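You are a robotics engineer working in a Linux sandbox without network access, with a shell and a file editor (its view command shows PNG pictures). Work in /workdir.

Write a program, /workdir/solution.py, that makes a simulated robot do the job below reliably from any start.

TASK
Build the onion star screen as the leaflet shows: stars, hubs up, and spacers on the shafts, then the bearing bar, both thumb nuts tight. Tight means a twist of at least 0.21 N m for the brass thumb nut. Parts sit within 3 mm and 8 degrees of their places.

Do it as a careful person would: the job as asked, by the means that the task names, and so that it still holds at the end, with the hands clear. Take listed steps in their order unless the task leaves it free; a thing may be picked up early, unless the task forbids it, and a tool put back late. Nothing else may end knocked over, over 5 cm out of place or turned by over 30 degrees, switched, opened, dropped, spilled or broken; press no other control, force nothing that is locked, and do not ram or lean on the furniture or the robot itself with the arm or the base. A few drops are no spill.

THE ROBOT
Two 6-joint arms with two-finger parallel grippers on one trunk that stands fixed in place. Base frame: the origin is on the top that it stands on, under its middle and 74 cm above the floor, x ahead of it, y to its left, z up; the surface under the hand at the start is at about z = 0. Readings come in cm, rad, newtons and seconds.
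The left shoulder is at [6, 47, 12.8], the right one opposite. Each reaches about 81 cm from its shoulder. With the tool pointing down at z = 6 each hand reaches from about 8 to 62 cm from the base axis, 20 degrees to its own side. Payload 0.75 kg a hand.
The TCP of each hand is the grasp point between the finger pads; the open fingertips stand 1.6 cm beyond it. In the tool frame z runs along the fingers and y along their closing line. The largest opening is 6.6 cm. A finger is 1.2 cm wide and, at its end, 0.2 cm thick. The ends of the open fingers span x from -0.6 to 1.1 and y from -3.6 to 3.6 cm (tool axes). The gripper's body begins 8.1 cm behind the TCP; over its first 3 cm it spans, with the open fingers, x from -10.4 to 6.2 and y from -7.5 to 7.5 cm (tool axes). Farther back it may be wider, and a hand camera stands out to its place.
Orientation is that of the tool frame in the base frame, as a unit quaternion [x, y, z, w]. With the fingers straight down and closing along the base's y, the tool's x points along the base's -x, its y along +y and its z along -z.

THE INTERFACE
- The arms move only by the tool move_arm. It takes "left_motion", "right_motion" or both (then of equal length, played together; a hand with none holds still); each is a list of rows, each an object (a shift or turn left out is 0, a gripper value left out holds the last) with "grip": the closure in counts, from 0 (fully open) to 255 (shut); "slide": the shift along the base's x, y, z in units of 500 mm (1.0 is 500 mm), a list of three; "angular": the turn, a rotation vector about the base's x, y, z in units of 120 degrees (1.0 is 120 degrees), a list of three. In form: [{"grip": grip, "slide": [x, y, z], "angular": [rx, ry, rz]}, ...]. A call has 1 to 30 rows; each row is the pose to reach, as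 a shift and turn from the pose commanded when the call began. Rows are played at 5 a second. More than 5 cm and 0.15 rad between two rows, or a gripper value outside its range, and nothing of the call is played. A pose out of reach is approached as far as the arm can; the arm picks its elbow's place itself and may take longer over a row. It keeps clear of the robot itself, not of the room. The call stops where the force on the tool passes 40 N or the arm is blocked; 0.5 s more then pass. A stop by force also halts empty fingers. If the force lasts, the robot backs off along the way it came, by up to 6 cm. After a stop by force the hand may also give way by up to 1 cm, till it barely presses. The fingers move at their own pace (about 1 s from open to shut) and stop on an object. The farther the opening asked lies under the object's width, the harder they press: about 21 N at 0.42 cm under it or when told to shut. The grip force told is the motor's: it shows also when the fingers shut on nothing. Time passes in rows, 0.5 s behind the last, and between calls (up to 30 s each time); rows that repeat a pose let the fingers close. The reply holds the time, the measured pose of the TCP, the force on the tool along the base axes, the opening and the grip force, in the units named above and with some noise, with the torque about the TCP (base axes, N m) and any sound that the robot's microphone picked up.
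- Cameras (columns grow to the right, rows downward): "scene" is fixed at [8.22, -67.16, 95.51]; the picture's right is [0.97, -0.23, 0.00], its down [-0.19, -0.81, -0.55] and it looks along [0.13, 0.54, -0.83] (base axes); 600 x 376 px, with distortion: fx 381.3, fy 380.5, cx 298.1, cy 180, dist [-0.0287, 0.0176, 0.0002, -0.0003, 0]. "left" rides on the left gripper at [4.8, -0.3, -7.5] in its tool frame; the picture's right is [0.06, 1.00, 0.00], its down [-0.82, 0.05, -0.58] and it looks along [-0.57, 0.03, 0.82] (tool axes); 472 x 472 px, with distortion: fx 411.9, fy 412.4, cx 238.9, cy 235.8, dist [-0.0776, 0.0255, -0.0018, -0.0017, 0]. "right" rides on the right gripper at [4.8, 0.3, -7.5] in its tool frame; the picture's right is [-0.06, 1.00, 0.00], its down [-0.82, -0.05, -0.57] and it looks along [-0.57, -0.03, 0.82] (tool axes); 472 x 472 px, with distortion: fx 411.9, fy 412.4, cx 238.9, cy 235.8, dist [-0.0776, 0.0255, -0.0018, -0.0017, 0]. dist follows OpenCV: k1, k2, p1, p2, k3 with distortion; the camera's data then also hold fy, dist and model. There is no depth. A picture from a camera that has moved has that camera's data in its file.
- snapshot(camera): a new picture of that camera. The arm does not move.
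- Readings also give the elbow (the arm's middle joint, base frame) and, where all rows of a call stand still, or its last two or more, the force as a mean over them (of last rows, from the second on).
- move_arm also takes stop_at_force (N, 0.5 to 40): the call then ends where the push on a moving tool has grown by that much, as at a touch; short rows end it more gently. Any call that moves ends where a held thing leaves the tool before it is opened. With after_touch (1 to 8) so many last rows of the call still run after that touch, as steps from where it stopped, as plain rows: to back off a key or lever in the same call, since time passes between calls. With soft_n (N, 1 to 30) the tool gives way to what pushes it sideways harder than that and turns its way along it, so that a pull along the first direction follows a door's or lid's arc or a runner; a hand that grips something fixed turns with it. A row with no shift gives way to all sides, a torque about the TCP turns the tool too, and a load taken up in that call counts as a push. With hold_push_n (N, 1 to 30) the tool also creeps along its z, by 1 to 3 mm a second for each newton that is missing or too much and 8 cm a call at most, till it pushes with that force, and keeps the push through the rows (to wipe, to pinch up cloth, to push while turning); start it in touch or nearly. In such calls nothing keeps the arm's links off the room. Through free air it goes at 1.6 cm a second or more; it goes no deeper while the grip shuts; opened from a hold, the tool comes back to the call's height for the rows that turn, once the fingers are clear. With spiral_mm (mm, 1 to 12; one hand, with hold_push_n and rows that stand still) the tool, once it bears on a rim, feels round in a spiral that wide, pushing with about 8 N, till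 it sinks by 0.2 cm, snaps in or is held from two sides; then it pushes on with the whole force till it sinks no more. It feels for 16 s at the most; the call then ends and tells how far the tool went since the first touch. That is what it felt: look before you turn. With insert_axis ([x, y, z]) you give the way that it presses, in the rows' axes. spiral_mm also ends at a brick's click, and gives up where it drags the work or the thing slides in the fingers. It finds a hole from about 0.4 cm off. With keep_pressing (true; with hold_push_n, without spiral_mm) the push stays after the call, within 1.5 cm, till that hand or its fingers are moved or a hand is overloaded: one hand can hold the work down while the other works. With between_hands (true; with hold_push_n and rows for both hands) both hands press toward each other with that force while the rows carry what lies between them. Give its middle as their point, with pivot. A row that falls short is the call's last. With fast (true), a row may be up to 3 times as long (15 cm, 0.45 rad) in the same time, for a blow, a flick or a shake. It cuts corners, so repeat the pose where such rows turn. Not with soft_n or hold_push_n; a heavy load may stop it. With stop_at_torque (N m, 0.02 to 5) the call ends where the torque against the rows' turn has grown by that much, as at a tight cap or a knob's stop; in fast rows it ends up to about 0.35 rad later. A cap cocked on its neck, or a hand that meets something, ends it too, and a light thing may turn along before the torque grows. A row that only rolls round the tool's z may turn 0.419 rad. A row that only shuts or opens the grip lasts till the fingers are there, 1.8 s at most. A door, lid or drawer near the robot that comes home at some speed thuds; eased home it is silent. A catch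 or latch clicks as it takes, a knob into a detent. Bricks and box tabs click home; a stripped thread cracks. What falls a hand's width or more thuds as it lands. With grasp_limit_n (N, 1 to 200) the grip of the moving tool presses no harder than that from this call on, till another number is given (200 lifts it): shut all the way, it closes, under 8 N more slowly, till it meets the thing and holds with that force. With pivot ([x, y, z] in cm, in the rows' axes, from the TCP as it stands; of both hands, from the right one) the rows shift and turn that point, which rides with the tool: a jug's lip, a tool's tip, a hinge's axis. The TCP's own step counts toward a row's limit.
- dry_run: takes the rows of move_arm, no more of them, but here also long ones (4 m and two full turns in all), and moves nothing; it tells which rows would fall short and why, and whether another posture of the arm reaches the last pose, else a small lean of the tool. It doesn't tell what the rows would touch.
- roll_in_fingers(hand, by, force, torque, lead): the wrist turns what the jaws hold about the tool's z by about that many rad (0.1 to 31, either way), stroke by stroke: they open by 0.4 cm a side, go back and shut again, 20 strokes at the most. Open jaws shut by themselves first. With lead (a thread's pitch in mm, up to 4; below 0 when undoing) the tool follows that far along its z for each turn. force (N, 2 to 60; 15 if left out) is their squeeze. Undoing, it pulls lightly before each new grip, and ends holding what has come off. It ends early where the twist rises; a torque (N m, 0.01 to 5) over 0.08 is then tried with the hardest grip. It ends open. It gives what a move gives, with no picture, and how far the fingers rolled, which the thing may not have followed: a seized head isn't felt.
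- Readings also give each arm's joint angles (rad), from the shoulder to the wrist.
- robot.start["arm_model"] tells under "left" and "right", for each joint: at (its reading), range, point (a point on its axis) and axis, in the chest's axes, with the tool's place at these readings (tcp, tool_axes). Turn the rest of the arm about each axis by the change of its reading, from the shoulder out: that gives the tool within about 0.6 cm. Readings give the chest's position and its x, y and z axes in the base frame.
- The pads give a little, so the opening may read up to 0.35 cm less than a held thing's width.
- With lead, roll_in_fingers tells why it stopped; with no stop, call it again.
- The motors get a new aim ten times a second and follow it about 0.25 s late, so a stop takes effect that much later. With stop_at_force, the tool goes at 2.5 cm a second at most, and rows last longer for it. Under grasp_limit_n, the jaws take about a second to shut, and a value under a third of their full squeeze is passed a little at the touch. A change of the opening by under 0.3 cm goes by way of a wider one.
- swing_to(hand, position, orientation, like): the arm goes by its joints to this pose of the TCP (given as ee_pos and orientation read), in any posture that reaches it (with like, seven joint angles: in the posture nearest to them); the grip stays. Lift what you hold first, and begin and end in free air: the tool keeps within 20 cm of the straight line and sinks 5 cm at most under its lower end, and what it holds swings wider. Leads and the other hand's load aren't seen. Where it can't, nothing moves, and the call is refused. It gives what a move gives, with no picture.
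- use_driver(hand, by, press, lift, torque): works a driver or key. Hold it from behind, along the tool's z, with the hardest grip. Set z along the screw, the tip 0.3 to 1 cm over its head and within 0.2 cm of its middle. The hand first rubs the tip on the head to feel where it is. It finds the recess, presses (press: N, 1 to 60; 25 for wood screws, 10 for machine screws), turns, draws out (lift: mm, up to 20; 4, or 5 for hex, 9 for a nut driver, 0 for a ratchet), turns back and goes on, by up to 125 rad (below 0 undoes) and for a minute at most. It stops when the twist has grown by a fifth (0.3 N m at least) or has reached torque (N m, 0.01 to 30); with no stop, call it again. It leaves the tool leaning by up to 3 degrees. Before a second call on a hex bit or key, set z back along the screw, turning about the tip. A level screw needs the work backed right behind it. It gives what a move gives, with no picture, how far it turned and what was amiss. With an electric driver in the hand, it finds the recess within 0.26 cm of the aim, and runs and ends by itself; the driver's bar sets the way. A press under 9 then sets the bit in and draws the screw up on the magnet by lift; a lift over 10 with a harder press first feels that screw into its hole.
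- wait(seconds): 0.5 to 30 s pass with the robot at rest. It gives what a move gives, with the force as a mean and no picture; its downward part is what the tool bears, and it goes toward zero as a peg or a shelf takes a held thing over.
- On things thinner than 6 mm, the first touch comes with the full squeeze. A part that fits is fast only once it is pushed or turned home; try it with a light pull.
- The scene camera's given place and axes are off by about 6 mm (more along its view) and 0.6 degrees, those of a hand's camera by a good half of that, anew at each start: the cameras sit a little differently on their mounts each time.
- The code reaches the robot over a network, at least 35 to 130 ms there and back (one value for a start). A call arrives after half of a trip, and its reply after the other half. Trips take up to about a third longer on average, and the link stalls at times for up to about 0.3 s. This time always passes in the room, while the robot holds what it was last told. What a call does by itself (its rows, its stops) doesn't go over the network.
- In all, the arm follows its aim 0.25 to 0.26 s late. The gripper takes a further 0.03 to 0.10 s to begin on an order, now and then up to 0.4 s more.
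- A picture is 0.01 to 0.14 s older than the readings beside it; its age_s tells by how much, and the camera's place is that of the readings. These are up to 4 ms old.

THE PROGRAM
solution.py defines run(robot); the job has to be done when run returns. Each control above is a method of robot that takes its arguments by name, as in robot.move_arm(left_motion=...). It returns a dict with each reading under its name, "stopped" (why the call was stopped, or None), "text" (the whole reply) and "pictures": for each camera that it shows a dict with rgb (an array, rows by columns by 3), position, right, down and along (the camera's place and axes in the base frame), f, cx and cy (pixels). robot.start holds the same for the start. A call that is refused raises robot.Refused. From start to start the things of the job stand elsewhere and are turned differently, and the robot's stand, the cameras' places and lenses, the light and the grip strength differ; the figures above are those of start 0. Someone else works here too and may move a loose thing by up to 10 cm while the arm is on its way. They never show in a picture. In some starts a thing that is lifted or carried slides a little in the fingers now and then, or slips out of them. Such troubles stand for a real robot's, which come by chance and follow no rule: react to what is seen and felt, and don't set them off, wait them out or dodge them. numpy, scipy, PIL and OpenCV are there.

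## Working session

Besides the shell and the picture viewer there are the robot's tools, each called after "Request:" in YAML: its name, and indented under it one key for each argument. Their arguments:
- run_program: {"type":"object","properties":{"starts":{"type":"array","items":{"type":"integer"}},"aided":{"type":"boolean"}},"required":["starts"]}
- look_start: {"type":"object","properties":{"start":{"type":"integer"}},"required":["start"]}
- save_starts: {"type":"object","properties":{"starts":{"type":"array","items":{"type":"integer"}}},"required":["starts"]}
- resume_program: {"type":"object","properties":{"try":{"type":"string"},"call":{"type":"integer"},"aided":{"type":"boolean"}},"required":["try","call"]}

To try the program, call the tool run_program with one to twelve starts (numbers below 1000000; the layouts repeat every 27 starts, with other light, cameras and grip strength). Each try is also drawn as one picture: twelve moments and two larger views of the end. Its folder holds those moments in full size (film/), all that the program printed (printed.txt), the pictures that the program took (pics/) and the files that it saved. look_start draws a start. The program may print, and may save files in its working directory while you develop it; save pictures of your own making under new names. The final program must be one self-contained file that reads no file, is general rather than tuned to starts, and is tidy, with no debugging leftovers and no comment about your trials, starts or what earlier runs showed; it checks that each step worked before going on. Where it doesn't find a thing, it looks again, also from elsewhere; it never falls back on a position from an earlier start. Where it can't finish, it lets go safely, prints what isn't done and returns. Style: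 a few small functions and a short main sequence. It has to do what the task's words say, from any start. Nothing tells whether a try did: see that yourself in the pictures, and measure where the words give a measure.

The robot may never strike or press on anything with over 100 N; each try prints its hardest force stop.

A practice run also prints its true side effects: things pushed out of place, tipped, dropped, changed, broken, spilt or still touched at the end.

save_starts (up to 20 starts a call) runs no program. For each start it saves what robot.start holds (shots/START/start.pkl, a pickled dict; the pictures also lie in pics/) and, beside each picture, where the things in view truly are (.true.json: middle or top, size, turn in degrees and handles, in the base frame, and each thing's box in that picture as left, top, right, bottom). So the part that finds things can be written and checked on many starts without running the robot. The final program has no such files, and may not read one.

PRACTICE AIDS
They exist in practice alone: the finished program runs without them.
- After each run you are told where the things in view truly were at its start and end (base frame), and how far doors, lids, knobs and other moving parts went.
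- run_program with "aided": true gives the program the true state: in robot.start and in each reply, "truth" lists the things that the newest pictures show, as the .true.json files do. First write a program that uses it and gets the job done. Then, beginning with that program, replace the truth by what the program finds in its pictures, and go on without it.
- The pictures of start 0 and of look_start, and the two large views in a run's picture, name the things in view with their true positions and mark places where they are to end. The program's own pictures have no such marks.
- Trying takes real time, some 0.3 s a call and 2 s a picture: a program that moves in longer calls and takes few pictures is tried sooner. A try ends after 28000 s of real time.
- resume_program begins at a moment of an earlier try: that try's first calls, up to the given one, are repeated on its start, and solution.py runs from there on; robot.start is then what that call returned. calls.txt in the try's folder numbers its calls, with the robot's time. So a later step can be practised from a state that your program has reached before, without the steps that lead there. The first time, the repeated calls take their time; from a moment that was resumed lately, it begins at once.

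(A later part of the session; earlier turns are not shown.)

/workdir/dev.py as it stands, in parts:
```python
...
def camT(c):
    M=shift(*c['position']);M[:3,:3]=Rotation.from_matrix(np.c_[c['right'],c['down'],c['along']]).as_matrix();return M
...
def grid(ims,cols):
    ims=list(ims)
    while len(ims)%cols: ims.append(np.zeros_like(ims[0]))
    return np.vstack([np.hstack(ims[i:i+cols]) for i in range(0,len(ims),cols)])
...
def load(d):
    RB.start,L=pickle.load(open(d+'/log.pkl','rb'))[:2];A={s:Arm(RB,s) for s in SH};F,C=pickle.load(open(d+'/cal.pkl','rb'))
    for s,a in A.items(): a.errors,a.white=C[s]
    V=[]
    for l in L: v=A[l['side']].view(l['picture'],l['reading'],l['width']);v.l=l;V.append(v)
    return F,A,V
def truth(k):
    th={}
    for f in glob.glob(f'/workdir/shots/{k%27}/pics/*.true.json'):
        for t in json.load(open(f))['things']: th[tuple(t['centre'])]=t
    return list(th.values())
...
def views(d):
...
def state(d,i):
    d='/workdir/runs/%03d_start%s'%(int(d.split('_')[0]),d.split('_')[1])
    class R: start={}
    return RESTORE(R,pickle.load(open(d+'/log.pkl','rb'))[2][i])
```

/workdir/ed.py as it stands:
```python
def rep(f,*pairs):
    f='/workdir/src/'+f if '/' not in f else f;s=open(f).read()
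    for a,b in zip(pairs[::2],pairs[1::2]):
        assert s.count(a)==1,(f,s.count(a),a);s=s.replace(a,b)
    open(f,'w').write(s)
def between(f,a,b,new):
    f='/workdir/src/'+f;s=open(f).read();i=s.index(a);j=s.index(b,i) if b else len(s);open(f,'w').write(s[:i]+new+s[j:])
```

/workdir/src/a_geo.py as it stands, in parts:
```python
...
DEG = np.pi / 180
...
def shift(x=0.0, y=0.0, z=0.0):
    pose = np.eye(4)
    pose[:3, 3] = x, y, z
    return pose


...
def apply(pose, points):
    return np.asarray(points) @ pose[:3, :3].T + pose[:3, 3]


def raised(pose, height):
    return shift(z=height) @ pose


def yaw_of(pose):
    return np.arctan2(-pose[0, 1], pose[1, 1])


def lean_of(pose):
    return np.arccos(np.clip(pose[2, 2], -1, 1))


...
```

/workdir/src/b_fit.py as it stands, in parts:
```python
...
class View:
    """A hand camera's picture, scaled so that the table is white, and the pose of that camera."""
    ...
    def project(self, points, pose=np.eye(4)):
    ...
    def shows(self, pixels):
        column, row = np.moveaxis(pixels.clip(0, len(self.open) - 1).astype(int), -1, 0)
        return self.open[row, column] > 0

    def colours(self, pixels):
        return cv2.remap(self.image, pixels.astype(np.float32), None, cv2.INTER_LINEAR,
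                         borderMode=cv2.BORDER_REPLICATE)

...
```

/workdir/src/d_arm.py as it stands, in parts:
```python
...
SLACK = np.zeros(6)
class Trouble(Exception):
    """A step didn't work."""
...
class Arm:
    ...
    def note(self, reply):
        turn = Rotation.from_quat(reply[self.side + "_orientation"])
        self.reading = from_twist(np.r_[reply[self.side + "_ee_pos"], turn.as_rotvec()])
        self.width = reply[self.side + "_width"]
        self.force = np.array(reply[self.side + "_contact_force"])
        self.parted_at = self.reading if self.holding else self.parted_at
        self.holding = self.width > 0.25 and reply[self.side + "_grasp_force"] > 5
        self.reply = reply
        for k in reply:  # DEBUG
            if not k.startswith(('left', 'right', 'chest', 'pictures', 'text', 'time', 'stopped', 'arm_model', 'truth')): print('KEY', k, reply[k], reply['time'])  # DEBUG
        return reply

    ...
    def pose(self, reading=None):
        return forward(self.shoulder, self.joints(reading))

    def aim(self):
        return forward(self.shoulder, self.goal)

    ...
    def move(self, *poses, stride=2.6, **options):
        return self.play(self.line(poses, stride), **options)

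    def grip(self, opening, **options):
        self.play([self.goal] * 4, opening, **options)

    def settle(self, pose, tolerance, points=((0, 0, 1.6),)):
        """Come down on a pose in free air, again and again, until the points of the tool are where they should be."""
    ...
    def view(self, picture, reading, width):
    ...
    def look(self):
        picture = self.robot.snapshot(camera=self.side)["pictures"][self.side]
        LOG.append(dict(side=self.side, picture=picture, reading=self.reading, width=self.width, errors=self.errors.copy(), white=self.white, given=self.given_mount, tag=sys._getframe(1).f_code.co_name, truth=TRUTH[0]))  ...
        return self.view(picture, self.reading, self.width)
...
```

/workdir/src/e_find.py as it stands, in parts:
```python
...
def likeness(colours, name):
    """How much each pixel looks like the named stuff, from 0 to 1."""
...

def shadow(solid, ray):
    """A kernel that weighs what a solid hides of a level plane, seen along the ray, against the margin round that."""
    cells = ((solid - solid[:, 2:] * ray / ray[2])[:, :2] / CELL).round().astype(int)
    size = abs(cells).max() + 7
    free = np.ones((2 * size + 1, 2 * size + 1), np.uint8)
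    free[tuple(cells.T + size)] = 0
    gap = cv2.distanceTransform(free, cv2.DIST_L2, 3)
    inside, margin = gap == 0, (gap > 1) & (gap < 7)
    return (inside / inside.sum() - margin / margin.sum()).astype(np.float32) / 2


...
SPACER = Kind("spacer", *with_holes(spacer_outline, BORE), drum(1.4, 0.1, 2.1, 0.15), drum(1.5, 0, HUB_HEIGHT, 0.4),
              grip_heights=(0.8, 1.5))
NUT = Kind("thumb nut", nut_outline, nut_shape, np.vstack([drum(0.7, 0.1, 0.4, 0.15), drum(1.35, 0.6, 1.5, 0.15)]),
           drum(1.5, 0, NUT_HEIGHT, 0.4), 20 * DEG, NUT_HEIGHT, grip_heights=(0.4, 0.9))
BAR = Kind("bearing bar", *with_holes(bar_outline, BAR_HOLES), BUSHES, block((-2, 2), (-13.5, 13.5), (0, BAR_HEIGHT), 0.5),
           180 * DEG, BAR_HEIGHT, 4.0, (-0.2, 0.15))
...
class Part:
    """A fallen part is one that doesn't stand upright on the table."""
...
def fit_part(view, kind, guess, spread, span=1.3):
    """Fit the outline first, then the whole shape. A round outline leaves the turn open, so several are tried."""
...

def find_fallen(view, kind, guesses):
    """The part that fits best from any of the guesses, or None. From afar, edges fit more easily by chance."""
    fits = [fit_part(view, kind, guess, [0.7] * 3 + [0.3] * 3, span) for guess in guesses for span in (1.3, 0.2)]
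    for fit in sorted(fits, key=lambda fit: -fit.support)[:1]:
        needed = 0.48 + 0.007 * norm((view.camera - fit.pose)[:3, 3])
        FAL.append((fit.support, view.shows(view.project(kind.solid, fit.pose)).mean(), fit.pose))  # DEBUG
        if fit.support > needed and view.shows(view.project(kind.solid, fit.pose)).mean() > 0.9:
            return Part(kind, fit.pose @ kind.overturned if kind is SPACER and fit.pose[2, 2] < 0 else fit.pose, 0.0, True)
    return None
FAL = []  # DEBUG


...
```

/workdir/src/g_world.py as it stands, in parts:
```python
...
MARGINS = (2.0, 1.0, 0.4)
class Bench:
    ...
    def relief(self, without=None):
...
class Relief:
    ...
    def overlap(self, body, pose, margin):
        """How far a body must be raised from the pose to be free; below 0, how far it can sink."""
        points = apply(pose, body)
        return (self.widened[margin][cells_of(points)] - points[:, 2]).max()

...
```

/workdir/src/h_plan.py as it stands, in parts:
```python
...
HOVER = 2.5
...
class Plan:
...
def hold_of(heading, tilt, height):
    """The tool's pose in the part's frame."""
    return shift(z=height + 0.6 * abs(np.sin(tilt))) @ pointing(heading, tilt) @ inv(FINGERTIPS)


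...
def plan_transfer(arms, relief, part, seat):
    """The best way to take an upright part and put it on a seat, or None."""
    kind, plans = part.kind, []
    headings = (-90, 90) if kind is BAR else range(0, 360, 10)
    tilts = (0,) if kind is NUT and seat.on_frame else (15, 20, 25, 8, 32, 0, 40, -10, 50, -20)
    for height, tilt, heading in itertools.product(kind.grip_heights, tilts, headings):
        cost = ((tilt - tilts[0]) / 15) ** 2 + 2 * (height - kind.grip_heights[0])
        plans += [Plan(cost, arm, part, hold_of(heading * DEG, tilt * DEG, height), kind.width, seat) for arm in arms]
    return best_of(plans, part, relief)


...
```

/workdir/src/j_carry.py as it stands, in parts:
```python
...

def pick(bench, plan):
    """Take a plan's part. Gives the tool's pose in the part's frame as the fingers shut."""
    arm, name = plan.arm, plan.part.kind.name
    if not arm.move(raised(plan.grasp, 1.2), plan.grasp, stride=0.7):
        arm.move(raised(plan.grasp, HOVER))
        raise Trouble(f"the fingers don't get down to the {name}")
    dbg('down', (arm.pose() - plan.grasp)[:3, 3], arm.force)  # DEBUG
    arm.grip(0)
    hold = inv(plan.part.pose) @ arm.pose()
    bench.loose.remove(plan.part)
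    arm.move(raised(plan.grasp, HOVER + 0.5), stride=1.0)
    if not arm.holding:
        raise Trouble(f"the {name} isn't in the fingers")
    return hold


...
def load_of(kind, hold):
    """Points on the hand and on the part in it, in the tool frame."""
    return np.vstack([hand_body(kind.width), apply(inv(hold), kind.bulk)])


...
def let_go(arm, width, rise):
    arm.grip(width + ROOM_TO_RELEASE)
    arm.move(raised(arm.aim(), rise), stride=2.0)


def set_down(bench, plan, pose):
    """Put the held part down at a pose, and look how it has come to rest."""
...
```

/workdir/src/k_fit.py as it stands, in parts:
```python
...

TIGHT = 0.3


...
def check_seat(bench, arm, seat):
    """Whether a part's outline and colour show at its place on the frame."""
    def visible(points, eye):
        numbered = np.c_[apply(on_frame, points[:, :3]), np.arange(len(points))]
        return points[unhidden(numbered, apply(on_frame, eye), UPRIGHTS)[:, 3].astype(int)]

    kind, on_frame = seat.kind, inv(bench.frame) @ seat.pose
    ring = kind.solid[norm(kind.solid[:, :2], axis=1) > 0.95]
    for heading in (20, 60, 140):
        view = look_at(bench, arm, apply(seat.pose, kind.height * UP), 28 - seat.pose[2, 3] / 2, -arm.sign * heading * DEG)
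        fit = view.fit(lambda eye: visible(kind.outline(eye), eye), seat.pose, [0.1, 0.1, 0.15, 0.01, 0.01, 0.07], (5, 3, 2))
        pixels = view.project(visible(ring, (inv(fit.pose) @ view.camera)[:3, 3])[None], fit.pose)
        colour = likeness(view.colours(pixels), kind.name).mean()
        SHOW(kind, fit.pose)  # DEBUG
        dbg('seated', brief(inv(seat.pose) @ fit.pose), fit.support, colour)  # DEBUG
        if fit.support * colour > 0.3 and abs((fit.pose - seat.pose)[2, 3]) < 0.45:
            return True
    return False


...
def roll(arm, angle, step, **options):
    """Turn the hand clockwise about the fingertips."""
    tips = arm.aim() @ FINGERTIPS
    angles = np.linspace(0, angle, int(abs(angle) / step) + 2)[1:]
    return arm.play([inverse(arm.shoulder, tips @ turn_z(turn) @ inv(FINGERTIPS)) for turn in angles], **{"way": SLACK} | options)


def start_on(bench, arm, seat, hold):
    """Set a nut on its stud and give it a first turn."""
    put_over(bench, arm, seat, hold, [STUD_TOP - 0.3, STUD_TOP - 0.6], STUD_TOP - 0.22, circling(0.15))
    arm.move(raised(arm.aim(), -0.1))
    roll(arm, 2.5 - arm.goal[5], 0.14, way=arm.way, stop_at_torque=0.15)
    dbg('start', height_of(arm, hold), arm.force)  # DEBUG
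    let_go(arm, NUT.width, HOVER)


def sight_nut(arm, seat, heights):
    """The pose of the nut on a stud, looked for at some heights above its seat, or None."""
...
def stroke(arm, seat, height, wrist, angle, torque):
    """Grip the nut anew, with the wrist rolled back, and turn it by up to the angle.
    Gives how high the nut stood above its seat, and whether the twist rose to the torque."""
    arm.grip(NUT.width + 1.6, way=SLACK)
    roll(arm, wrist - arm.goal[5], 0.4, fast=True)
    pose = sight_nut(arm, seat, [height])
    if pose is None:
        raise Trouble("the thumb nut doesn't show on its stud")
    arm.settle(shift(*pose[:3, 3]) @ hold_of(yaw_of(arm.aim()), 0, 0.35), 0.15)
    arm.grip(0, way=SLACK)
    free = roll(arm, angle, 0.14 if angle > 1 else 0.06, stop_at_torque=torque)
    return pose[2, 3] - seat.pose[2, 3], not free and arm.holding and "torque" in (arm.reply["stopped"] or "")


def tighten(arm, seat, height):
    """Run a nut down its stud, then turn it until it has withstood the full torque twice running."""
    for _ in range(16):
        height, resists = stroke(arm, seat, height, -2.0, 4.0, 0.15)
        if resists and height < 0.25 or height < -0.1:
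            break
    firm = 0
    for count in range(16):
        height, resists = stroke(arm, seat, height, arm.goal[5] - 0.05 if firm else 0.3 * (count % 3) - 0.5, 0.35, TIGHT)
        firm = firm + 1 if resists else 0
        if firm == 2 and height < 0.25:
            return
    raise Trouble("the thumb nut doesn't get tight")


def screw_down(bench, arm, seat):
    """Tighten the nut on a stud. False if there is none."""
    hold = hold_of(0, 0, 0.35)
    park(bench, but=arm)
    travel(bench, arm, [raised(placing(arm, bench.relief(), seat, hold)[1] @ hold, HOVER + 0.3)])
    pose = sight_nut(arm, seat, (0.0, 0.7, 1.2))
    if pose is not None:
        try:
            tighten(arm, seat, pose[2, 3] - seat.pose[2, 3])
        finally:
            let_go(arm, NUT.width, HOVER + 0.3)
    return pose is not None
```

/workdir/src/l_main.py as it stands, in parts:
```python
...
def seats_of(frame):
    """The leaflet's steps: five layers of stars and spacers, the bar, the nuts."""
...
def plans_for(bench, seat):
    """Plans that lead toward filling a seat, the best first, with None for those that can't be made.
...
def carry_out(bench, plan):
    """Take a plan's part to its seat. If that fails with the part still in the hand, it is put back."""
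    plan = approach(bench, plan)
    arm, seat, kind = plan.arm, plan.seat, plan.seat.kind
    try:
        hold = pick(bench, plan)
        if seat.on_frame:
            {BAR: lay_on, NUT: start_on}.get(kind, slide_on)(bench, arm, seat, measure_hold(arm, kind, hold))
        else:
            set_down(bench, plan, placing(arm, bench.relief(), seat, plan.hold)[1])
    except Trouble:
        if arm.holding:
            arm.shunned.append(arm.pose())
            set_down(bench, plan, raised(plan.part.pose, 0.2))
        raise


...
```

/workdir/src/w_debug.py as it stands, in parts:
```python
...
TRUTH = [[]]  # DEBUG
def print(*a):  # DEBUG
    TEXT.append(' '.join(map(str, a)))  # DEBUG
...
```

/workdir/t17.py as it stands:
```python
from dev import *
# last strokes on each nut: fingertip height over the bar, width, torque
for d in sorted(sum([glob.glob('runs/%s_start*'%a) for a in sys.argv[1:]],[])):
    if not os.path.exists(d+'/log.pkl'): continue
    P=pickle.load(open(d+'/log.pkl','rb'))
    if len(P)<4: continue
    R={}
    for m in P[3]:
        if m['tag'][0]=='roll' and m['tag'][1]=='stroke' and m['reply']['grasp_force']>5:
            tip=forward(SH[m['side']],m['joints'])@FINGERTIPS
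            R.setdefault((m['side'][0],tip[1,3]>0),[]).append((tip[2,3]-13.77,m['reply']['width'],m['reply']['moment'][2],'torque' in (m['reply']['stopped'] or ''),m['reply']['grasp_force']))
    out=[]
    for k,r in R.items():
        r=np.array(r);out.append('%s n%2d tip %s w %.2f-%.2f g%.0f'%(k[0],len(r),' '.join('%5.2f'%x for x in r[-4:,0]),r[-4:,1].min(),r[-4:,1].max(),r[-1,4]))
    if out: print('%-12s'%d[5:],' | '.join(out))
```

View /workdir/view/a.png

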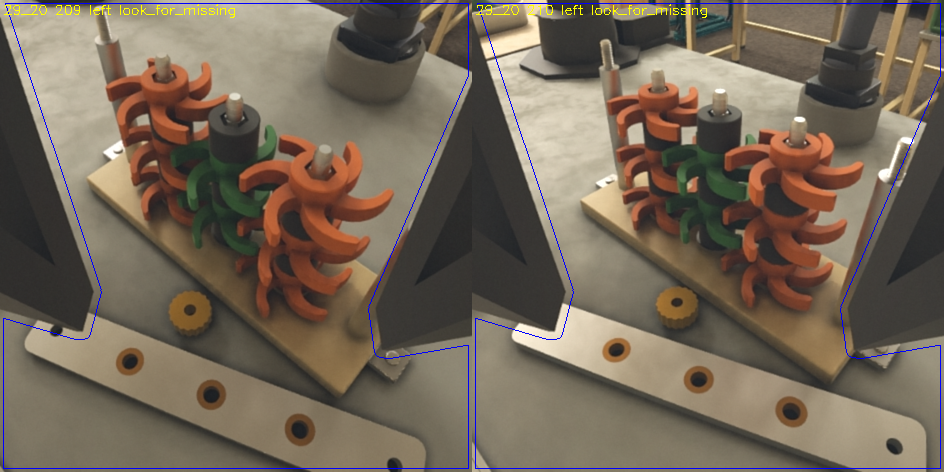

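```bash
cd /workdir && export OMP_NUM_THREADS=1 && cp -r src bak/src_0930 && python - <<'EOF'
from ed import *
rep('d_arm.py',"'arm_model', 'truth')): print","'arm_model', 'truth', 'stops so')): print")
rep('e_find.py','''def shadow(solid, ray):''','''def colour_share(view, name, points, pose):
    """How much of what is seen at the points looks like the named stuff."""
    pixels = view.project(points[None], pose)
    return (likeness(view.colours(pixels), name) * view.shows(pixels)).mean()


def shadow(solid, ray):''')
between('e_find.py','def find_fallen','FAL = []','''def find_fallen(view, kind, guesses):
    """The part that fits best from any of the guesses, or None. From afar, edges fit more easily by chance."""
    fits = [fit_part(view, kind, guess, [0.7] * 3 + [0.3] * 3, span) for guess in guesses for span in (1.3, 0.2)]
    fits = [fit for fit in fits if colour_share(view, kind.name, kind.solid, fit.pose) > 0.67]
    fit = max(fits, key=lambda fit: fit.support, default=None)
    if fit: FAL.append((fit.support, view.shows(view.project(kind.solid, fit.pose)).mean(), fit.pose))  # DEBUG
    if (fit is None or fit.support < 0.48 + 0.007 * norm((view.camera - fit.pose)[:3, 3])
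            or view.shows(view.project(kind.solid, fit.pose)).mean() < 0.9):
        return None
    return Part(kind, fit.pose @ kind.overturned if kind is SPACER and fit.pose[2, 2] < 0 else fit.pose, 0.0, True)
''')
rep('k_fit.py','''        pixels = view.project(visible(ring, (inv(fit.pose) @ view.camera)[:3, 3])[None], fit.pose)
        colour = likeness(view.colours(pixels), kind.name).mean()
''','''        colour = colour_share(view, kind.name, visible(ring, (inv(fit.pose) @ view.camera)[:3, 3]), fit.pose)
''',
'TIGHT = 0.3\n','SEATED, TIGHT = 0.15, 0.3\nKNURL_GRIP = 0.7\n',
'way=arm.way, stop_at_torque=0.15)','way=arm.way, stop_at_torque=SEATED)',
'-2.0, 4.0, 0.15)','-2.0, 4.0, SEATED)',
'''hold_of(yaw_of(arm.aim()), 0, 0.35), 0.15)
    arm.grip(0, way=SLACK)
''','''hold_of(yaw_of(arm.aim()), 0, KNURL_GRIP), 0.15)
    arm.grip(0, way=SLACK)
    if not holds(arm, NUT.width):
        raise Trouble("the fingers miss the thumb nut")
''',
'not free and arm.holding and "torque"','not free and holds(arm, NUT.width) and "torque"',
'hold = hold_of(0, 0, 0.35)','hold = hold_of(0, 0, KNURL_GRIP)')
rep('j_carry.py','''def pick(bench, plan):''','''def holds(arm, width):
    """Whether the fingers press on something of that width. The pads give a little."""
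    return arm.holding and -0.5 < arm.width - width < 0.1


def pick(bench, plan):''',
'''    arm.move(raised(plan.grasp, HOVER + 0.5), stride=1.0)
    if not arm.holding:
        raise Trouble(f"the {name} isn't in the fingers")
''','''    if not (arm.move(raised(plan.grasp, HOVER + 0.5), stride=1.0, stop_at_force=30) and arm.holding):
        let_go(arm, plan.width, HOVER)
        raise Trouble(f"the {name} doesn't come up with the fingers")
''')
open('src/j_carry.py','a').write('''

def put_back(bench, plan):
    """Return the held part to where it was taken from, or else lower it onto what is under it."""
    arm = plan.arm
    with suppress(Trouble):
        set_down(bench, plan, raised(plan.part.pose, 0.2))
    if arm.holding:
        gap = -bench.relief().overlap(load_of(plan.part.kind, plan.hold), arm.aim(), MARGINS[-1])
        arm.move(raised(arm.aim(), -max(0.0, gap - 0.2)), stride=1.0, stop_at_force=20)
        let_go(arm, plan.width, HOVER)
''')
rep('l_main.py','set_down(bench, plan, raised(plan.part.pose, 0.2))','put_back(bench, plan)')
rep('h_plan.py','''    headings = (-90, 90) if kind is BAR else range(0, 360, 10)
''','''    headings, offsets = ((-90, 90), range(-6, 7, 2)) if kind is BAR else (range(0, 360, 10), [0])
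''','''    for height, tilt, heading in itertools.product(kind.grip_heights, tilts, headings):
        cost = ((tilt - tilts[0]) / 15) ** 2 + 2 * (height - kind.grip_heights[0])
        plans += [Plan(cost, arm, part, hold_of(heading * DEG, tilt * DEG, height), kind.width, seat) for arm in arms]
''','''    for height, tilt, heading, offset in itertools.product(kind.grip_heights, tilts, headings, offsets):
        cost = ((tilt - tilts[0]) / 15) ** 2 + 2 * (height - kind.grip_heights[0]) + 4 * abs(offset)
        hold = shift(y=offset) @ hold_of(heading * DEG, tilt * DEG, height)
        plans += [Plan(cost, arm, part, hold, kind.width, seat) for arm in arms]
''')
EOF
python - <<'EOF'
from dev import *
b=state('29_20',55);seat=seats_of(b.frame)[15]
p=next(filter(None,plans_for(b,seat)),None);print(p and (p.cost,p.arm.side,p.hold[:3,3],p.seat.on_frame,180-lean_of(p.grasp)/DEG))
EOF
cat > src/x_undo.py <<'EOF'
_tighten=tighten
def tighten(arm,seat,height):
    _tighten(arm,seat,height)
    def yaw():
        arm.look();return [(t['yaw'],t['centre'][2]) for t in TRUTH[0] if 'nut' in t['name'] and norm(np.array(t['centre'][:2])-seat.pose[:2,3])<1]
    arm.grip(NUT.width+1.6,way=SLACK);y0=yaw();pose=sight_nut(arm,seat,[0])
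    arm.settle(shift(*pose[:3, 3]) @ hold_of(yaw_of(arm.aim()), 0, KNURL_GRIP), 0.15)
    roll(arm,-0.06,0.02);m0=arm.reply[arm.side+'_moment'][2];arm.grip(0,way=SLACK);out=[]
    for k in range(24):
        roll(arm,-0.015,0.02);out.append('%.2f'%(arm.reply[arm.side+'_moment'][2]-m0)+(str([y for y,_ in yaw()]) if k%3==2 else ''))
    print('UNDO',y0,m0,' '.join(out))
    _tighten(arm,seat,0.0);print('UNDO retightened',yaw())
EOF
python resume.py 29_20 55 src/x_undo.py
```

```text
(np.float64(37.85805199113959), 'left', array([ 0.  , -5.73,  1.75]), False, np.float64(0.18955535767869947))
1594 solution.py
029_start20 call 686 bearing bar
```

Request:
resume_program:
  try: "029_start20"
  call: 686
  aided: true

```text
start 20: the program ran to its end; ended at 2149 s after 446 calls; force stops 0; side effects: none; picture: runs/030_start20/film.png
truly, at the start (base frame, cm): cleaning star middle [24.3, 39.5, 1.1], turned 176.0 degrees; hex spacer middle [41.8, 2.7, 1.1], turned 13.0 degrees; cleaning star middle [15.2, -5.7, 1.1], turned -20.0 degrees; hex spacer middle [21.4, 5.6, 1.1], turned -93.0 degrees; cleaning star middle [31.2, 27.0, 1.1], turned 137.0 degrees; hex spacer middle [18.8, -18.7, 1.1], turned 44.0 degrees; cleaning star middle [39.1, -29.7, 1.1], turned -85.0 degrees; hex spacer middle [36.4, -10.2, 1.1], turned -61.0 degrees; cleaning star middle [9.2, 12.9, 1.1], turned -43.0 degrees; hex spacer middle [40.1, 12.0, 1.1], turned -38.0 degrees; cleaning star middle [30.1, -45.8, 1.1], turned -11.0 degrees; hex spacer middle [47.2, -24.9, 1.1], turned 35.0 degrees; cleaning star middle [36.2, -19.9, 1.1], turned 83.0 degrees; hex spacer middle [28.0, -15.8, 1.1], turned 51.0 degrees; cleaning star middle [35.0, 40.3, 1.1], turned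 8.0 degrees; bearing bar middle [44.5, 29.5, 1.8], turned -90.0 degrees
truly, at the end (base frame, cm): cleaning star middle [27.5, 9.9, 7.3], turned 30.0 degrees; hex spacer middle [27.5, 4.0, 7.3], turned -30.0 degrees; cleaning star middle [27.5, -1.9, 11.6], turned -30.0 degrees; hex spacer middle [27.5, 4.0, 2.9], turned -150.0 degrees; cleaning star middle [27.5, 4.0, 5.1], turned 90.0 degrees; hex spacer middle [27.5, -1.9, 9.4], turned 29.0 degrees; cleaning star middle [27.5, -1.9, 2.9], turned -30.0 degrees; hex spacer middle [27.5, 9.9, 9.4], turned -30.0 degrees; cleaning star middle [27.5, 9.9, 11.6], turned -29.0 degrees; hex spacer middle [27.5, 9.9, 5.1], turned -85.0 degrees; cleaning star middle [27.5, 4.0, 9.4], turned 150.0 degrees; hex spacer middle [27.5, -1.9, 5.1], turned 90.0 degrees; cleaning star middle [27.5, -1.9, 7.3], turned 88.0 degrees; hex spacer middle [27.5, 4.0, 11.6], turned 90.0 degrees; cleaning star middle [27.5, 9.9, 2.9], turned -26.0 degrees; bearing bar middle [27.4, 4.1, 13.4], turned -90.0 degrees
KEY taken  1378.0
KEY taken  1378.0
Trying again: the thumb nut doesn't come up with the fingers.
ALL DONE
```

```bash
cd /workdir && export OMP_NUM_THREADS=1 && grep -v " nut \[" runs/030_start20/log.txt | cut -c1-420; python t17.py 030
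```

```text
KEY taken  1378.0
KEY taken  1378.0
CHECK 0 bearing bar call 686
== bearing bar [ 0. 13.] from [38.  10.9  0.5] 0 VIA [45.02892999 29.18512711] t 1378.0
  [1] inspect [37.93, 10.76, 0.06, 0.2, -0.1, 21.5] moved [-0.07, -0.12, -0.02] 0.52
  [1] plan left 31.86 heading 111.46 tilt 8.13 to lean 1.85
  [1] settle 1 [[-0.01, 0.09, 0.01]]
  [2] pre [0.07, -0.07, -0.03, -0.1, -0.0, -0.1] 0.94
  [2] down [-0.03, 0.04, 0.12] [0.6, -1.4, 3.8]
  [2] settle 1 [[-0.01, -0.01, 0.13]]
  [3] seek left missing []
CHECK 1 bearing bar call 704
== bearing bar [ 0. 13.] from [45.  29.4  2.1] 4  t 1427.5
  [4] inspect [44.93, 29.11, 1.52, -5.2, -0.1, 1.4] moved [-0.04, -0.21, -0.16] 0.65
  [4] plan left 2.99 heading 91.36 tilt 14.84 to lean 0.0
  [4] settle 1 [[0.04, -0.04, -0.02]]
  [5] pre [0.06, -0.03, -0.01, 0.0, 0.2, -0.0] 0.91
  [5] down [-0.04, -0.05, -0.09] [1.2, -1.2, 2.7]
  [6] hold [0.01, 0.04, -0.01, 2.7, 0.0, 0.0] sup 0.91 w 4.0 20.8
  [7] hold [0.08, -0.05, -0.42, -3.0, 0.3, 0.2] sup 0.91 w 3.98 20.4
  [7] settle 4 [[-0.07, -0.05, -0.07], [-0.03, -0.05, -0.1]]
  [8] hold [-0.0, 0.0, 0.01, -0.0, -0.3, -0.0] sup 0.91 w 3.98 20.9
  [9] hold [-0.01, -0.0, 0.01, -0.0, 0.0, -0.0] sup 0.91 w 3.98 20.1
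  [9] settle 6 [[0.04, 0.07, -0.05], [0.04, 0.07, -0.05]]
  [10] hold [0.01, -0.0, -0.01, -0.1, -0.1, -0.0] sup 0.9 w 3.98 20.6
  [10] sink 14.47 [0.03, -0.12, 0.22, 0.1, 0.1, 0.2] [1.8, -2.4, 1.4] -1.4
  [10] sink 13.94 [-0.03, -0.12, 0.2, 0.1, 0.1, 0.3] [1.2, -1.2, 2.8] -1.4
  [10] sink 13.4 [0.04, -0.12, 0.25, 0.2, 0.2, -0.0] [0.4, -0.7, 2.1] -1.4
  [10] sink 12.87 [0.04, -0.11, 0.14, 0.2, 0.2, 0.1] [1.4, -1.9, 2.2] -1.4
CHECK 2 bearing bar call 738
  [11] seated [-0.08, 0.01, -0.0, 0.0, -0.4, 0.1] 0.98 0.9700000286102295
CHECK 3 thumb nut call 740
  [12] inspect [43.73, -8.23, -0.1, 0.0, 0.0, 7.0] moved [-0.09, -0.07, 0.07] 0.82
  [12] plan right 0.5 heading 46.98 tilt 0.03 to lean 0.0
  [12] settle 3 [[-0.1, 0.05, 0.21]]
  [13] pre [0.03, 0.0, -0.0, -0.0, 0.1, 0.2] 0.97
  [13] down [0.0, 0.08, 0.34] [1.8, 0.6, 2.7]
  [14] hold [-0.01, 0.03, 0.01, -0.3, 0.2, 0.2] sup 0.93 w 2.92 20.6
  [15] hold [0.0, 0.0, 0.0, 0.1, -0.0, -0.1] sup 0.97 w 2.92 20.7
  [15] settle 2 [[0.01, 0.01, 0.23], [0.02, 0.01, 0.24]]
  [16] hold [-0.0, -0.0, -0.0, -0.1, 0.1, 0.0] sup 0.98 w 2.92 21.2
  [16] sink 14.67 [-0.0, -0.02, 0.21, 0.2, -0.4, -0.3] [2.5, 4.0, 3.1] 2.0
  [16] sink 14.37 [-0.0, -0.0, 0.22, 0.2, -0.5, -0.2] [1.8, 4.4, 1.8] 2.0
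  [16] start 14.48 [0.0, 1.0, -1.8]
CHECK 4 thumb nut call 764
  [18] settle 3 [[0.07, 0.05, 0.32]]
  [19] settle 1 [[0.01, 0.04, 0.09]]
  [20] settle 1 [[-0.0, -0.07, 0.01]]
  [21] settle 1 [[-0.1, 0.06, -0.03]]
  [22] settle 2 [[-0.02, 0.01, 0.08]]
  [23] settle 1 [[-0.09, 0.01, 0.12]]
  [24] settle 1 [[-0.12, -0.05, -0.2]]
  [25] settle 1 [[-0.07, -0.02, -0.06]]
  [26] settle 1 [[-0.09, -0.08, -0.03]]
  [27] settle 2 [[-0.02, -0.09, -0.1]]
STOP right row 3 (right hand): the torque grew by the amount asked 1694.3 [27.36 -8.04 15.99] [-0.2 -0.4  1.4]
  [28] settle 1 [[0.02, -0.09, -0.11]]
  [29] settle 1 [[-0.0, -0.06, -0.23]]
STOP right row 5 (right hand): the torque grew by the amount asked 1710.6 [27.93 -7.96 15.79] [0.4 1.9 1.3]
  [30] settle 1 [[-0.12, -0.04, -0.22]]
STOP right row 4 (right hand): the torque grew by the amount asked 1717.6 [27.94 -7.98 15.74] [-2.9 -4.6  0.5]
  [32] settle 1 [[0.05, 0.04, -0.09]]
UNDO [] 0.01 -0.18 -0.30 -0.35[] -0.38 -0.35 -0.32[] -0.29 -0.30 -0.30[] -0.27 -0.25 -0.23[] -0.17 -0.20 -0.20[] -0.11 -0.11 -0.17[] -0.13 -0.11 -0.11[] -0.13 -0.07 -0.08[]
  [41] settle 1 [[0.07, -0.02, -0.25]]
STOP right row 3 (right hand): the torque grew by the amount asked 1753.8 [27.55 -8.07 15.74] [ 0.9  0.7 -1.2]
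  [42] settle 1 [[0.04, -0.04, -0.38]]
  [43] settle 1 [[-0.03, -0.01, -0.09]]
STOP right row 5 (right hand): the torque grew by the amount asked 1770.0 [27.93 -7.94 15.86] [1.1 2.1 2. ]
  [44] settle 2 [[0.03, -0.03, -0.09]]
STOP right row 4 (right hand): the torque grew by the amount asked 1778.5 [27.95 -7.95 15.92] [-0.7  0.5  1.8]
UNDO retightened []
CHECK 5 thumb nut call 915
  [46] inspect [35.03, 5.9, -0.02, 0.1, 0.0, -0.7] moved [0.12, 0.02, -0.17] 0.73
  [46] plan left 3.36 heading -170.73 tilt 20.0 to lean 0.0
  [46] settle 1 [[0.03, -0.09, 0.09]]
  [47] pre [0.03, 0.04, -0.01, 0.2, -0.1, -0.2] 0.96
  [47] down [-0.12, -0.05, 0.24] [1.4, -0.9, 3.4]
  [47] settle 1 [[-0.05, -0.0, 0.04]]
  [48] seek left missing []
CHECK 6 thumb nut call 933
  [49] inspect [39.9, 6.26, 0.06, -0.0, -0.0, -0.8] moved [-0.07, -0.02, 0.01] 0.84
  [49] plan left 0.54 heading -30.8 tilt 0.02 to lean 0.0
  [49] settle 2 [[0.04, 0.05, -0.11]]
  [50] pre [0.04, -0.01, -0.08, 0.0, 0.1, 0.1] 0.98
  [50] down [0.02, 0.07, 0.02] [1.0, -1.3, 3.4]
STOP left row 5 (left hand): the held thing left the tool 1846.3 [40.16  6.22  4.43] [-0.3 -0.6  0.1]
Trying again: the thumb nut doesn't come up with the fingers.
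CHECK 7 thumb nut call 945
  [52] seek left missing []
CHECK 8 thumb nut call 949
  [53] inspect [39.91, 6.19, 0.05, 0.0, -0.0, -1.3] moved [-0.03, -0.07, 0.01] 0.83
  [53] plan left 0.72 heading -1.29 tilt 0.03 to lean 0.0
  [53] settle 2 [[-0.03, 0.0, -0.12]]
  [54] pre [0.04, 0.0, -0.06, -0.0, 0.1, 0.1] 0.99
  [54] down [-0.11, 0.1, 0.07] [0.5, -0.7, 3.0]
  [55] hold [0.16, 0.07, 0.0, -0.2, 0.2, 7.3] sup 0.98 w 2.7 21.5
  [56] hold [0.01, -0.0, -0.0, -0.0, -0.2, -0.1] sup 0.96 w 2.7 21.1
  [56] settle 1 [[0.0, 0.03, -0.06], [0.0, 0.03, -0.06]]
  [57] hold [-0.0, 0.0, 0.0, 0.1, 0.1, 0.1] sup 0.98 w 2.7 21.0
  [57] sink 14.67 [0.02, 0.01, -0.04, -0.2, -0.1, -0.2] [-0.4, -1.0, 3.3] 2.2
  [57] sink 14.37 [0.05, 0.03, 0.2, -0.2, -0.1, -0.2] [1.5, -2.6, 11.4] 2.2
  [57] start 14.49 [7.4, -8.7, 2.3]
CHECK 9 thumb nut call 970
  [59] settle 2 [[-0.1, 0.03, -0.03]]
  [60] settle 3 [[-0.08, 0.01, -0.18]]
  [61] settle 1 [[-0.05, 0.11, -0.05]]
  [62] settle 1 [[0.08, -0.05, 0.02]]
  [63] settle 2 [[0.0, -0.0, 0.1]]
  [64] settle 1 [[-0.03, -0.09, 0.21]]
  [65] settle 1 [[0.01, -0.03, 0.15]]
  [66] settle 2 [[-0.02, 0.04, -0.03]]
  [67] settle 1 [[-0.06, 0.02, -0.15]]
STOP left row 28 (left hand): the torque grew by the amount asked 2034.7 [27.8  15.26 16.03] [ 1.4 -0.9  0.4]
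  [68] settle 2 [[-0.06, -0.02, -0.16]]
  [69] settle 1 [[-0.01, 0.04, -0.05]]
  [70] settle 1 [[-0.0, 0.01, -0.08]]
STOP left row 6 (left hand): the torque grew by the amount asked 2061.4 [28.05 15.18 15.99] [-1.6  2.  -0.1]
  [71] settle 1 [[-0.03, 0.03, -0.2]]
STOP left row 3 (left hand): the torque grew by the amount asked 2068.3 [28.06 15.2  15.85] [-1.5  1.9 -0.6]
  [73] settle 2 [[0.1, -0.0, -0.1]]
UNDO [] -0.01 -0.15 -0.26 -0.33[] -0.36 -0.34 -0.34[] -0.31 -0.30 -0.23[] -0.24 -0.24 -0.15[] -0.21 -0.16 -0.23[] -0.14 -0.15 -0.11[] -0.12 -0.10 -0.09[] -0.05 -0.08 -0.08[]
  [82] settle 2 [[-0.06, -0.09, -0.11]]
STOP left row 6 (left hand): the torque grew by the amount asked 2107.0 [28.23 15.47 15.94] [-1.1  3.7  0.1]
  [83] settle 1 [[-0.03, -0.05, -0.2]]
  [84] settle 2 [[0.09, -0.07, -0.02]]
  [85] settle 1 [[0.06, -0.08, -0.07]]
STOP left row 5 (left hand): the torque grew by the amount asked 2132.7 [28.13 15.07 15.96] [-0.8  2.4 -0.9]
  [86] settle 1 [[0.04, -0.0, -0.29]]
STOP left row 4 (left hand): the torque grew by the amount asked 2139.6 [28.09 15.13 15.78] [-0.1  2.3  0.4]
UNDO retightened []
ALL DONE
030_start20  r n17 tip  0.37  0.32  0.50  0.55 w 2.70-2.72 g21 | l n18 tip  0.54  0.72  0.60  0.41 w 2.72-2.92 g21
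```

```bash
cd /workdir && export OMP_NUM_THREADS=1 && cat > lint.py <<'EOF'
import ast,sys,re,collections
s=open(sys.argv[1]).read();t=ast.parse(s)
for i,l in enumerate(s.split('\n'),1):
    if len(l)>120: print('long',i,len(l),l.strip()[:60])
uses=collections.Counter(re.findall(r'[A-Za-z_]\w*',s))
names=set()
for n in ast.walk(t):
    if isinstance(n,(ast.FunctionDef,ast.ClassDef)): names.add(n.name)
    if isinstance(n,ast.Name) and isinstance(n.ctx,ast.Store): names.add(n.id)
    if isinstance(n,ast.Attribute) and isinstance(n.ctx,ast.Store): names.add(n.attr)
    if isinstance(n,ast.alias): names.add(n.asname or n.name)
    if isinstance(n,ast.FunctionDef):
        loads={x.id for x in ast.walk(n) if isinstance(x,ast.Name) and isinstance(x.ctx,ast.Load)}
        un=[a for a in [x.arg for x in n.args.args]+[x.id for x in ast.walk(n) if isinstance(x,ast.Name) and isinstance(x.ctx,ast.Store)] if a not in loads and a not in('_','self')]
        if un: print('unused local',n.name,un)
        if n.end_lineno-n.lineno>24: print('big',n.name,n.end_lineno-n.lineno)
print('unused',[n for n in names if uses[n]<2 and not n.startswith('__')])
import builtins
args={a.arg for n in ast.walk(t) if isinstance(n,ast.arguments) for a in n.args+n.kwonlyargs+[x for x in (n.vararg,n.kwarg) if x]}|{n.name for n in ast.walk(t) if isinstance(n,ast.ExceptHandler)}
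print('undefined',{n.id for n in ast.walk(t) if isinstance(n,ast.Name)}-names-args-set(dir(builtins)))
print(len(s.split('\n')),'lines',sum(isinstance(n,ast.FunctionDef) for n in ast.walk(t)),'functions')
EOF
cat src/[a-l]_*.py | grep -v '# DEBUG$' > /tmp/f.py; python lint.py /tmp/f.py
python - <<'EOF'
from dev import *
ims=[]
for k in range(27):
    st=pickle.load(open(f'shots/{k}/start.pkl','rb'));p=st['pictures']['scene']
    t=[t for t in truth(k) if 'leaflet' in t['name']]
    fr=[t for t in truth(k) if 'frame' in t['name'] or 'screen' in t['name']]
    c=np.array((t or fr)[0]['centre']);v=View(p,camT(p),np.ones(3))
    x0=c[0]-9.75 if t else c[0]+21.5
    u,w=np.meshgrid(np.linspace(22,-22,200),np.linspace(1.02,-.02,186))
    P=np.stack([x0+19.5*w,c[1]+u,33.8*w],-1)
    ims.append(cv2.remap(p['rgb'],v.project(P).astype(np.float32),None,cv2.INTER_CUBIC)[...,::-1])
cv2.imwrite('view/a.png',grid(ims,7))
EOF
```

```text
long 239 122 return np.vstack([at_level(rim[near != (eye[2] > top)], top,
long 315 122 return np.vstack([silhouette(arc(0, 2.13, 1.49, 60, -BRIGHT)
long 576 125 return [(best[at], shift(*around + grid[at]) @ turn_z(yaws[t
long 610 123 BAR = Kind("bearing bar", *with_holes(bar_outline, BAR_HOLES
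long 657 125 return spots(view, kind.name, kind.solid - kind.middle, appl
long 743 122 miss = weight @ to_twist(inv(arm.pose(reading) @ arm.mount()
long 818 123 seen = [part for part in find_standing(view.without(LEAFLET,
long 823 122 former = [other for other in others if other.distance(part) 
long 830 135 found = sorted((patch for level in (1.3, 4, 7, 10, 13.3) for
long 831 148 places = [spot[:3, 3] for _, spot in found if -3 < relief.ov
long 833 128 if all(norm(np.cross(place - eye, other.middle - eye)) > 1.2
long 838 130 borne = part and self.relief().overlap(kind.bulk, part.pose,
long 1027 124 endwise = [shift(*kind.middle) @ turn_z(heading * DEG) @ tur
long 1028 124 return [(site, kind.width, leans) for site in across] + [(si
long 1064 126 ((36, 18, 34), (48, 8), 40), ((38, 25, 34), (56, 21), 15), (
long 1074 125 looks = [(eye[:3], (31, 2, 3), eye[3]) for eye in CALIBRATIO
long 1152 125 part = next(filter(None, (bench.search_fallen(view, kind, gu
long 1162 137 looks = [(arm, viewpoints(arm, bench.relief(), last[:3, 3] *
long 1163 126 looks += [(other, [pose]) for other in sorted(bench.arms, ke
long 1176 123 plan = plan_transfer([arm], bench.relief(part), part, plan.s
long 1237 124 arm.settle(raised(pose @ hold, seat.entry + 0.4), 0.1 if sea
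long 1316 123 view = look_at(bench, arm, apply(seat.pose, kind.height * UP
long 1317 125 fit = view.fit(lambda eye: visible(kind.outline(eye), eye), 
long 1327 123 pose, hold = put_over(bench, arm, seat, hold, [SHAFT_TOP - 0
long 1328 121 fall = max(0.0, bench.relief().overlap(hand_body(seat.kind.w
long 1330 128 lower(arm, pose, hold, np.linspace(HEX_TOP - 1.1, lowest, in
long 1336 128 put_over(bench, arm, seat, hold, np.linspace(STUD_TOP - 0.5,
long 1344 130 return arm.play([inverse(arm.shoulder, tips @ turn_z(turn) @
long 1387 121 height, resists = stroke(arm, seat, height, arm.goal[5] - 0.
long 1415 125 row = ((SPACER, 0), (SPACER, 2), (GREEN_STAR, 1)) if layer %
long 1418 123 return seats + [Seat(NUT, frame @ shift(0, y, POST_TOP + BAR
unused local bar_outline ['eye']
unused local bring ['attempt']
unused ['wrap']
undefined set()
1501 lines 152 functionsTraceback (most recent call last):
  File "<stdin>", line 7, in <module>
IndexError: list index out of range
```

View /workdir/view/a.png

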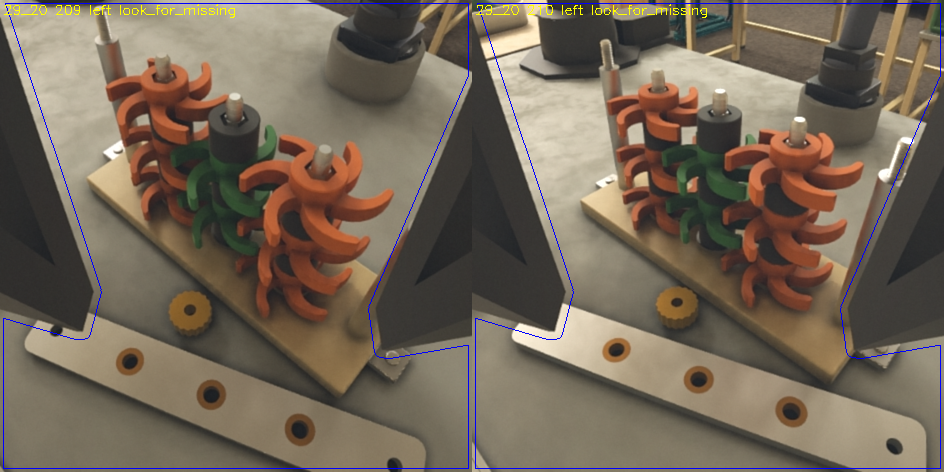

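```bash
cd /workdir && export OMP_NUM_THREADS=1 && python - <<'EOF'
from dev import *
ims=[]
for k in range(27):
  for d in sorted(glob.glob(f'runs/0*_start{k}'))[::-1]:
    try:
        P=pickle.load(open(d+'/log.pkl','rb'))
        if len(P[1])<30 or P[1][0]['tag']!='survey' or not P[2]: continue
        lf=P[2][0]['bench']['leaflet'];V=views(d)
    except Exception as e: continue
    u,w=np.meshgrid(np.linspace(21,-21,280),np.linspace(.55,0,140))
    Q=apply(lf,np.stack([19.5*w,u,33.8*w],-1));out=np.zeros(Q.shape,np.float32);done=np.zeros(u.shape,bool)
    vs=[V[i] for i in range(30)];vs=[v for v in vs if (apply(inv(v.camera),Q)[...,2]>3).all()]
    for v in sorted(vs,key=lambda v:-v.shows(v.project(Q)).sum()):
        px=v.project(Q);m=v.shows(px)&~done;out[m]=v.colours(px)[m];done|=m
    im=(out*130).clip(0,255).astype(np.uint8)[...,::-1].copy();cv2.putText(im,str(k),(3,14),0,.5,(0,0,255),1);ims.append(im);break
print(len(ims));cv2.imwrite('view/b.png',grid(ims,5))
EOF
```

```text
27
```

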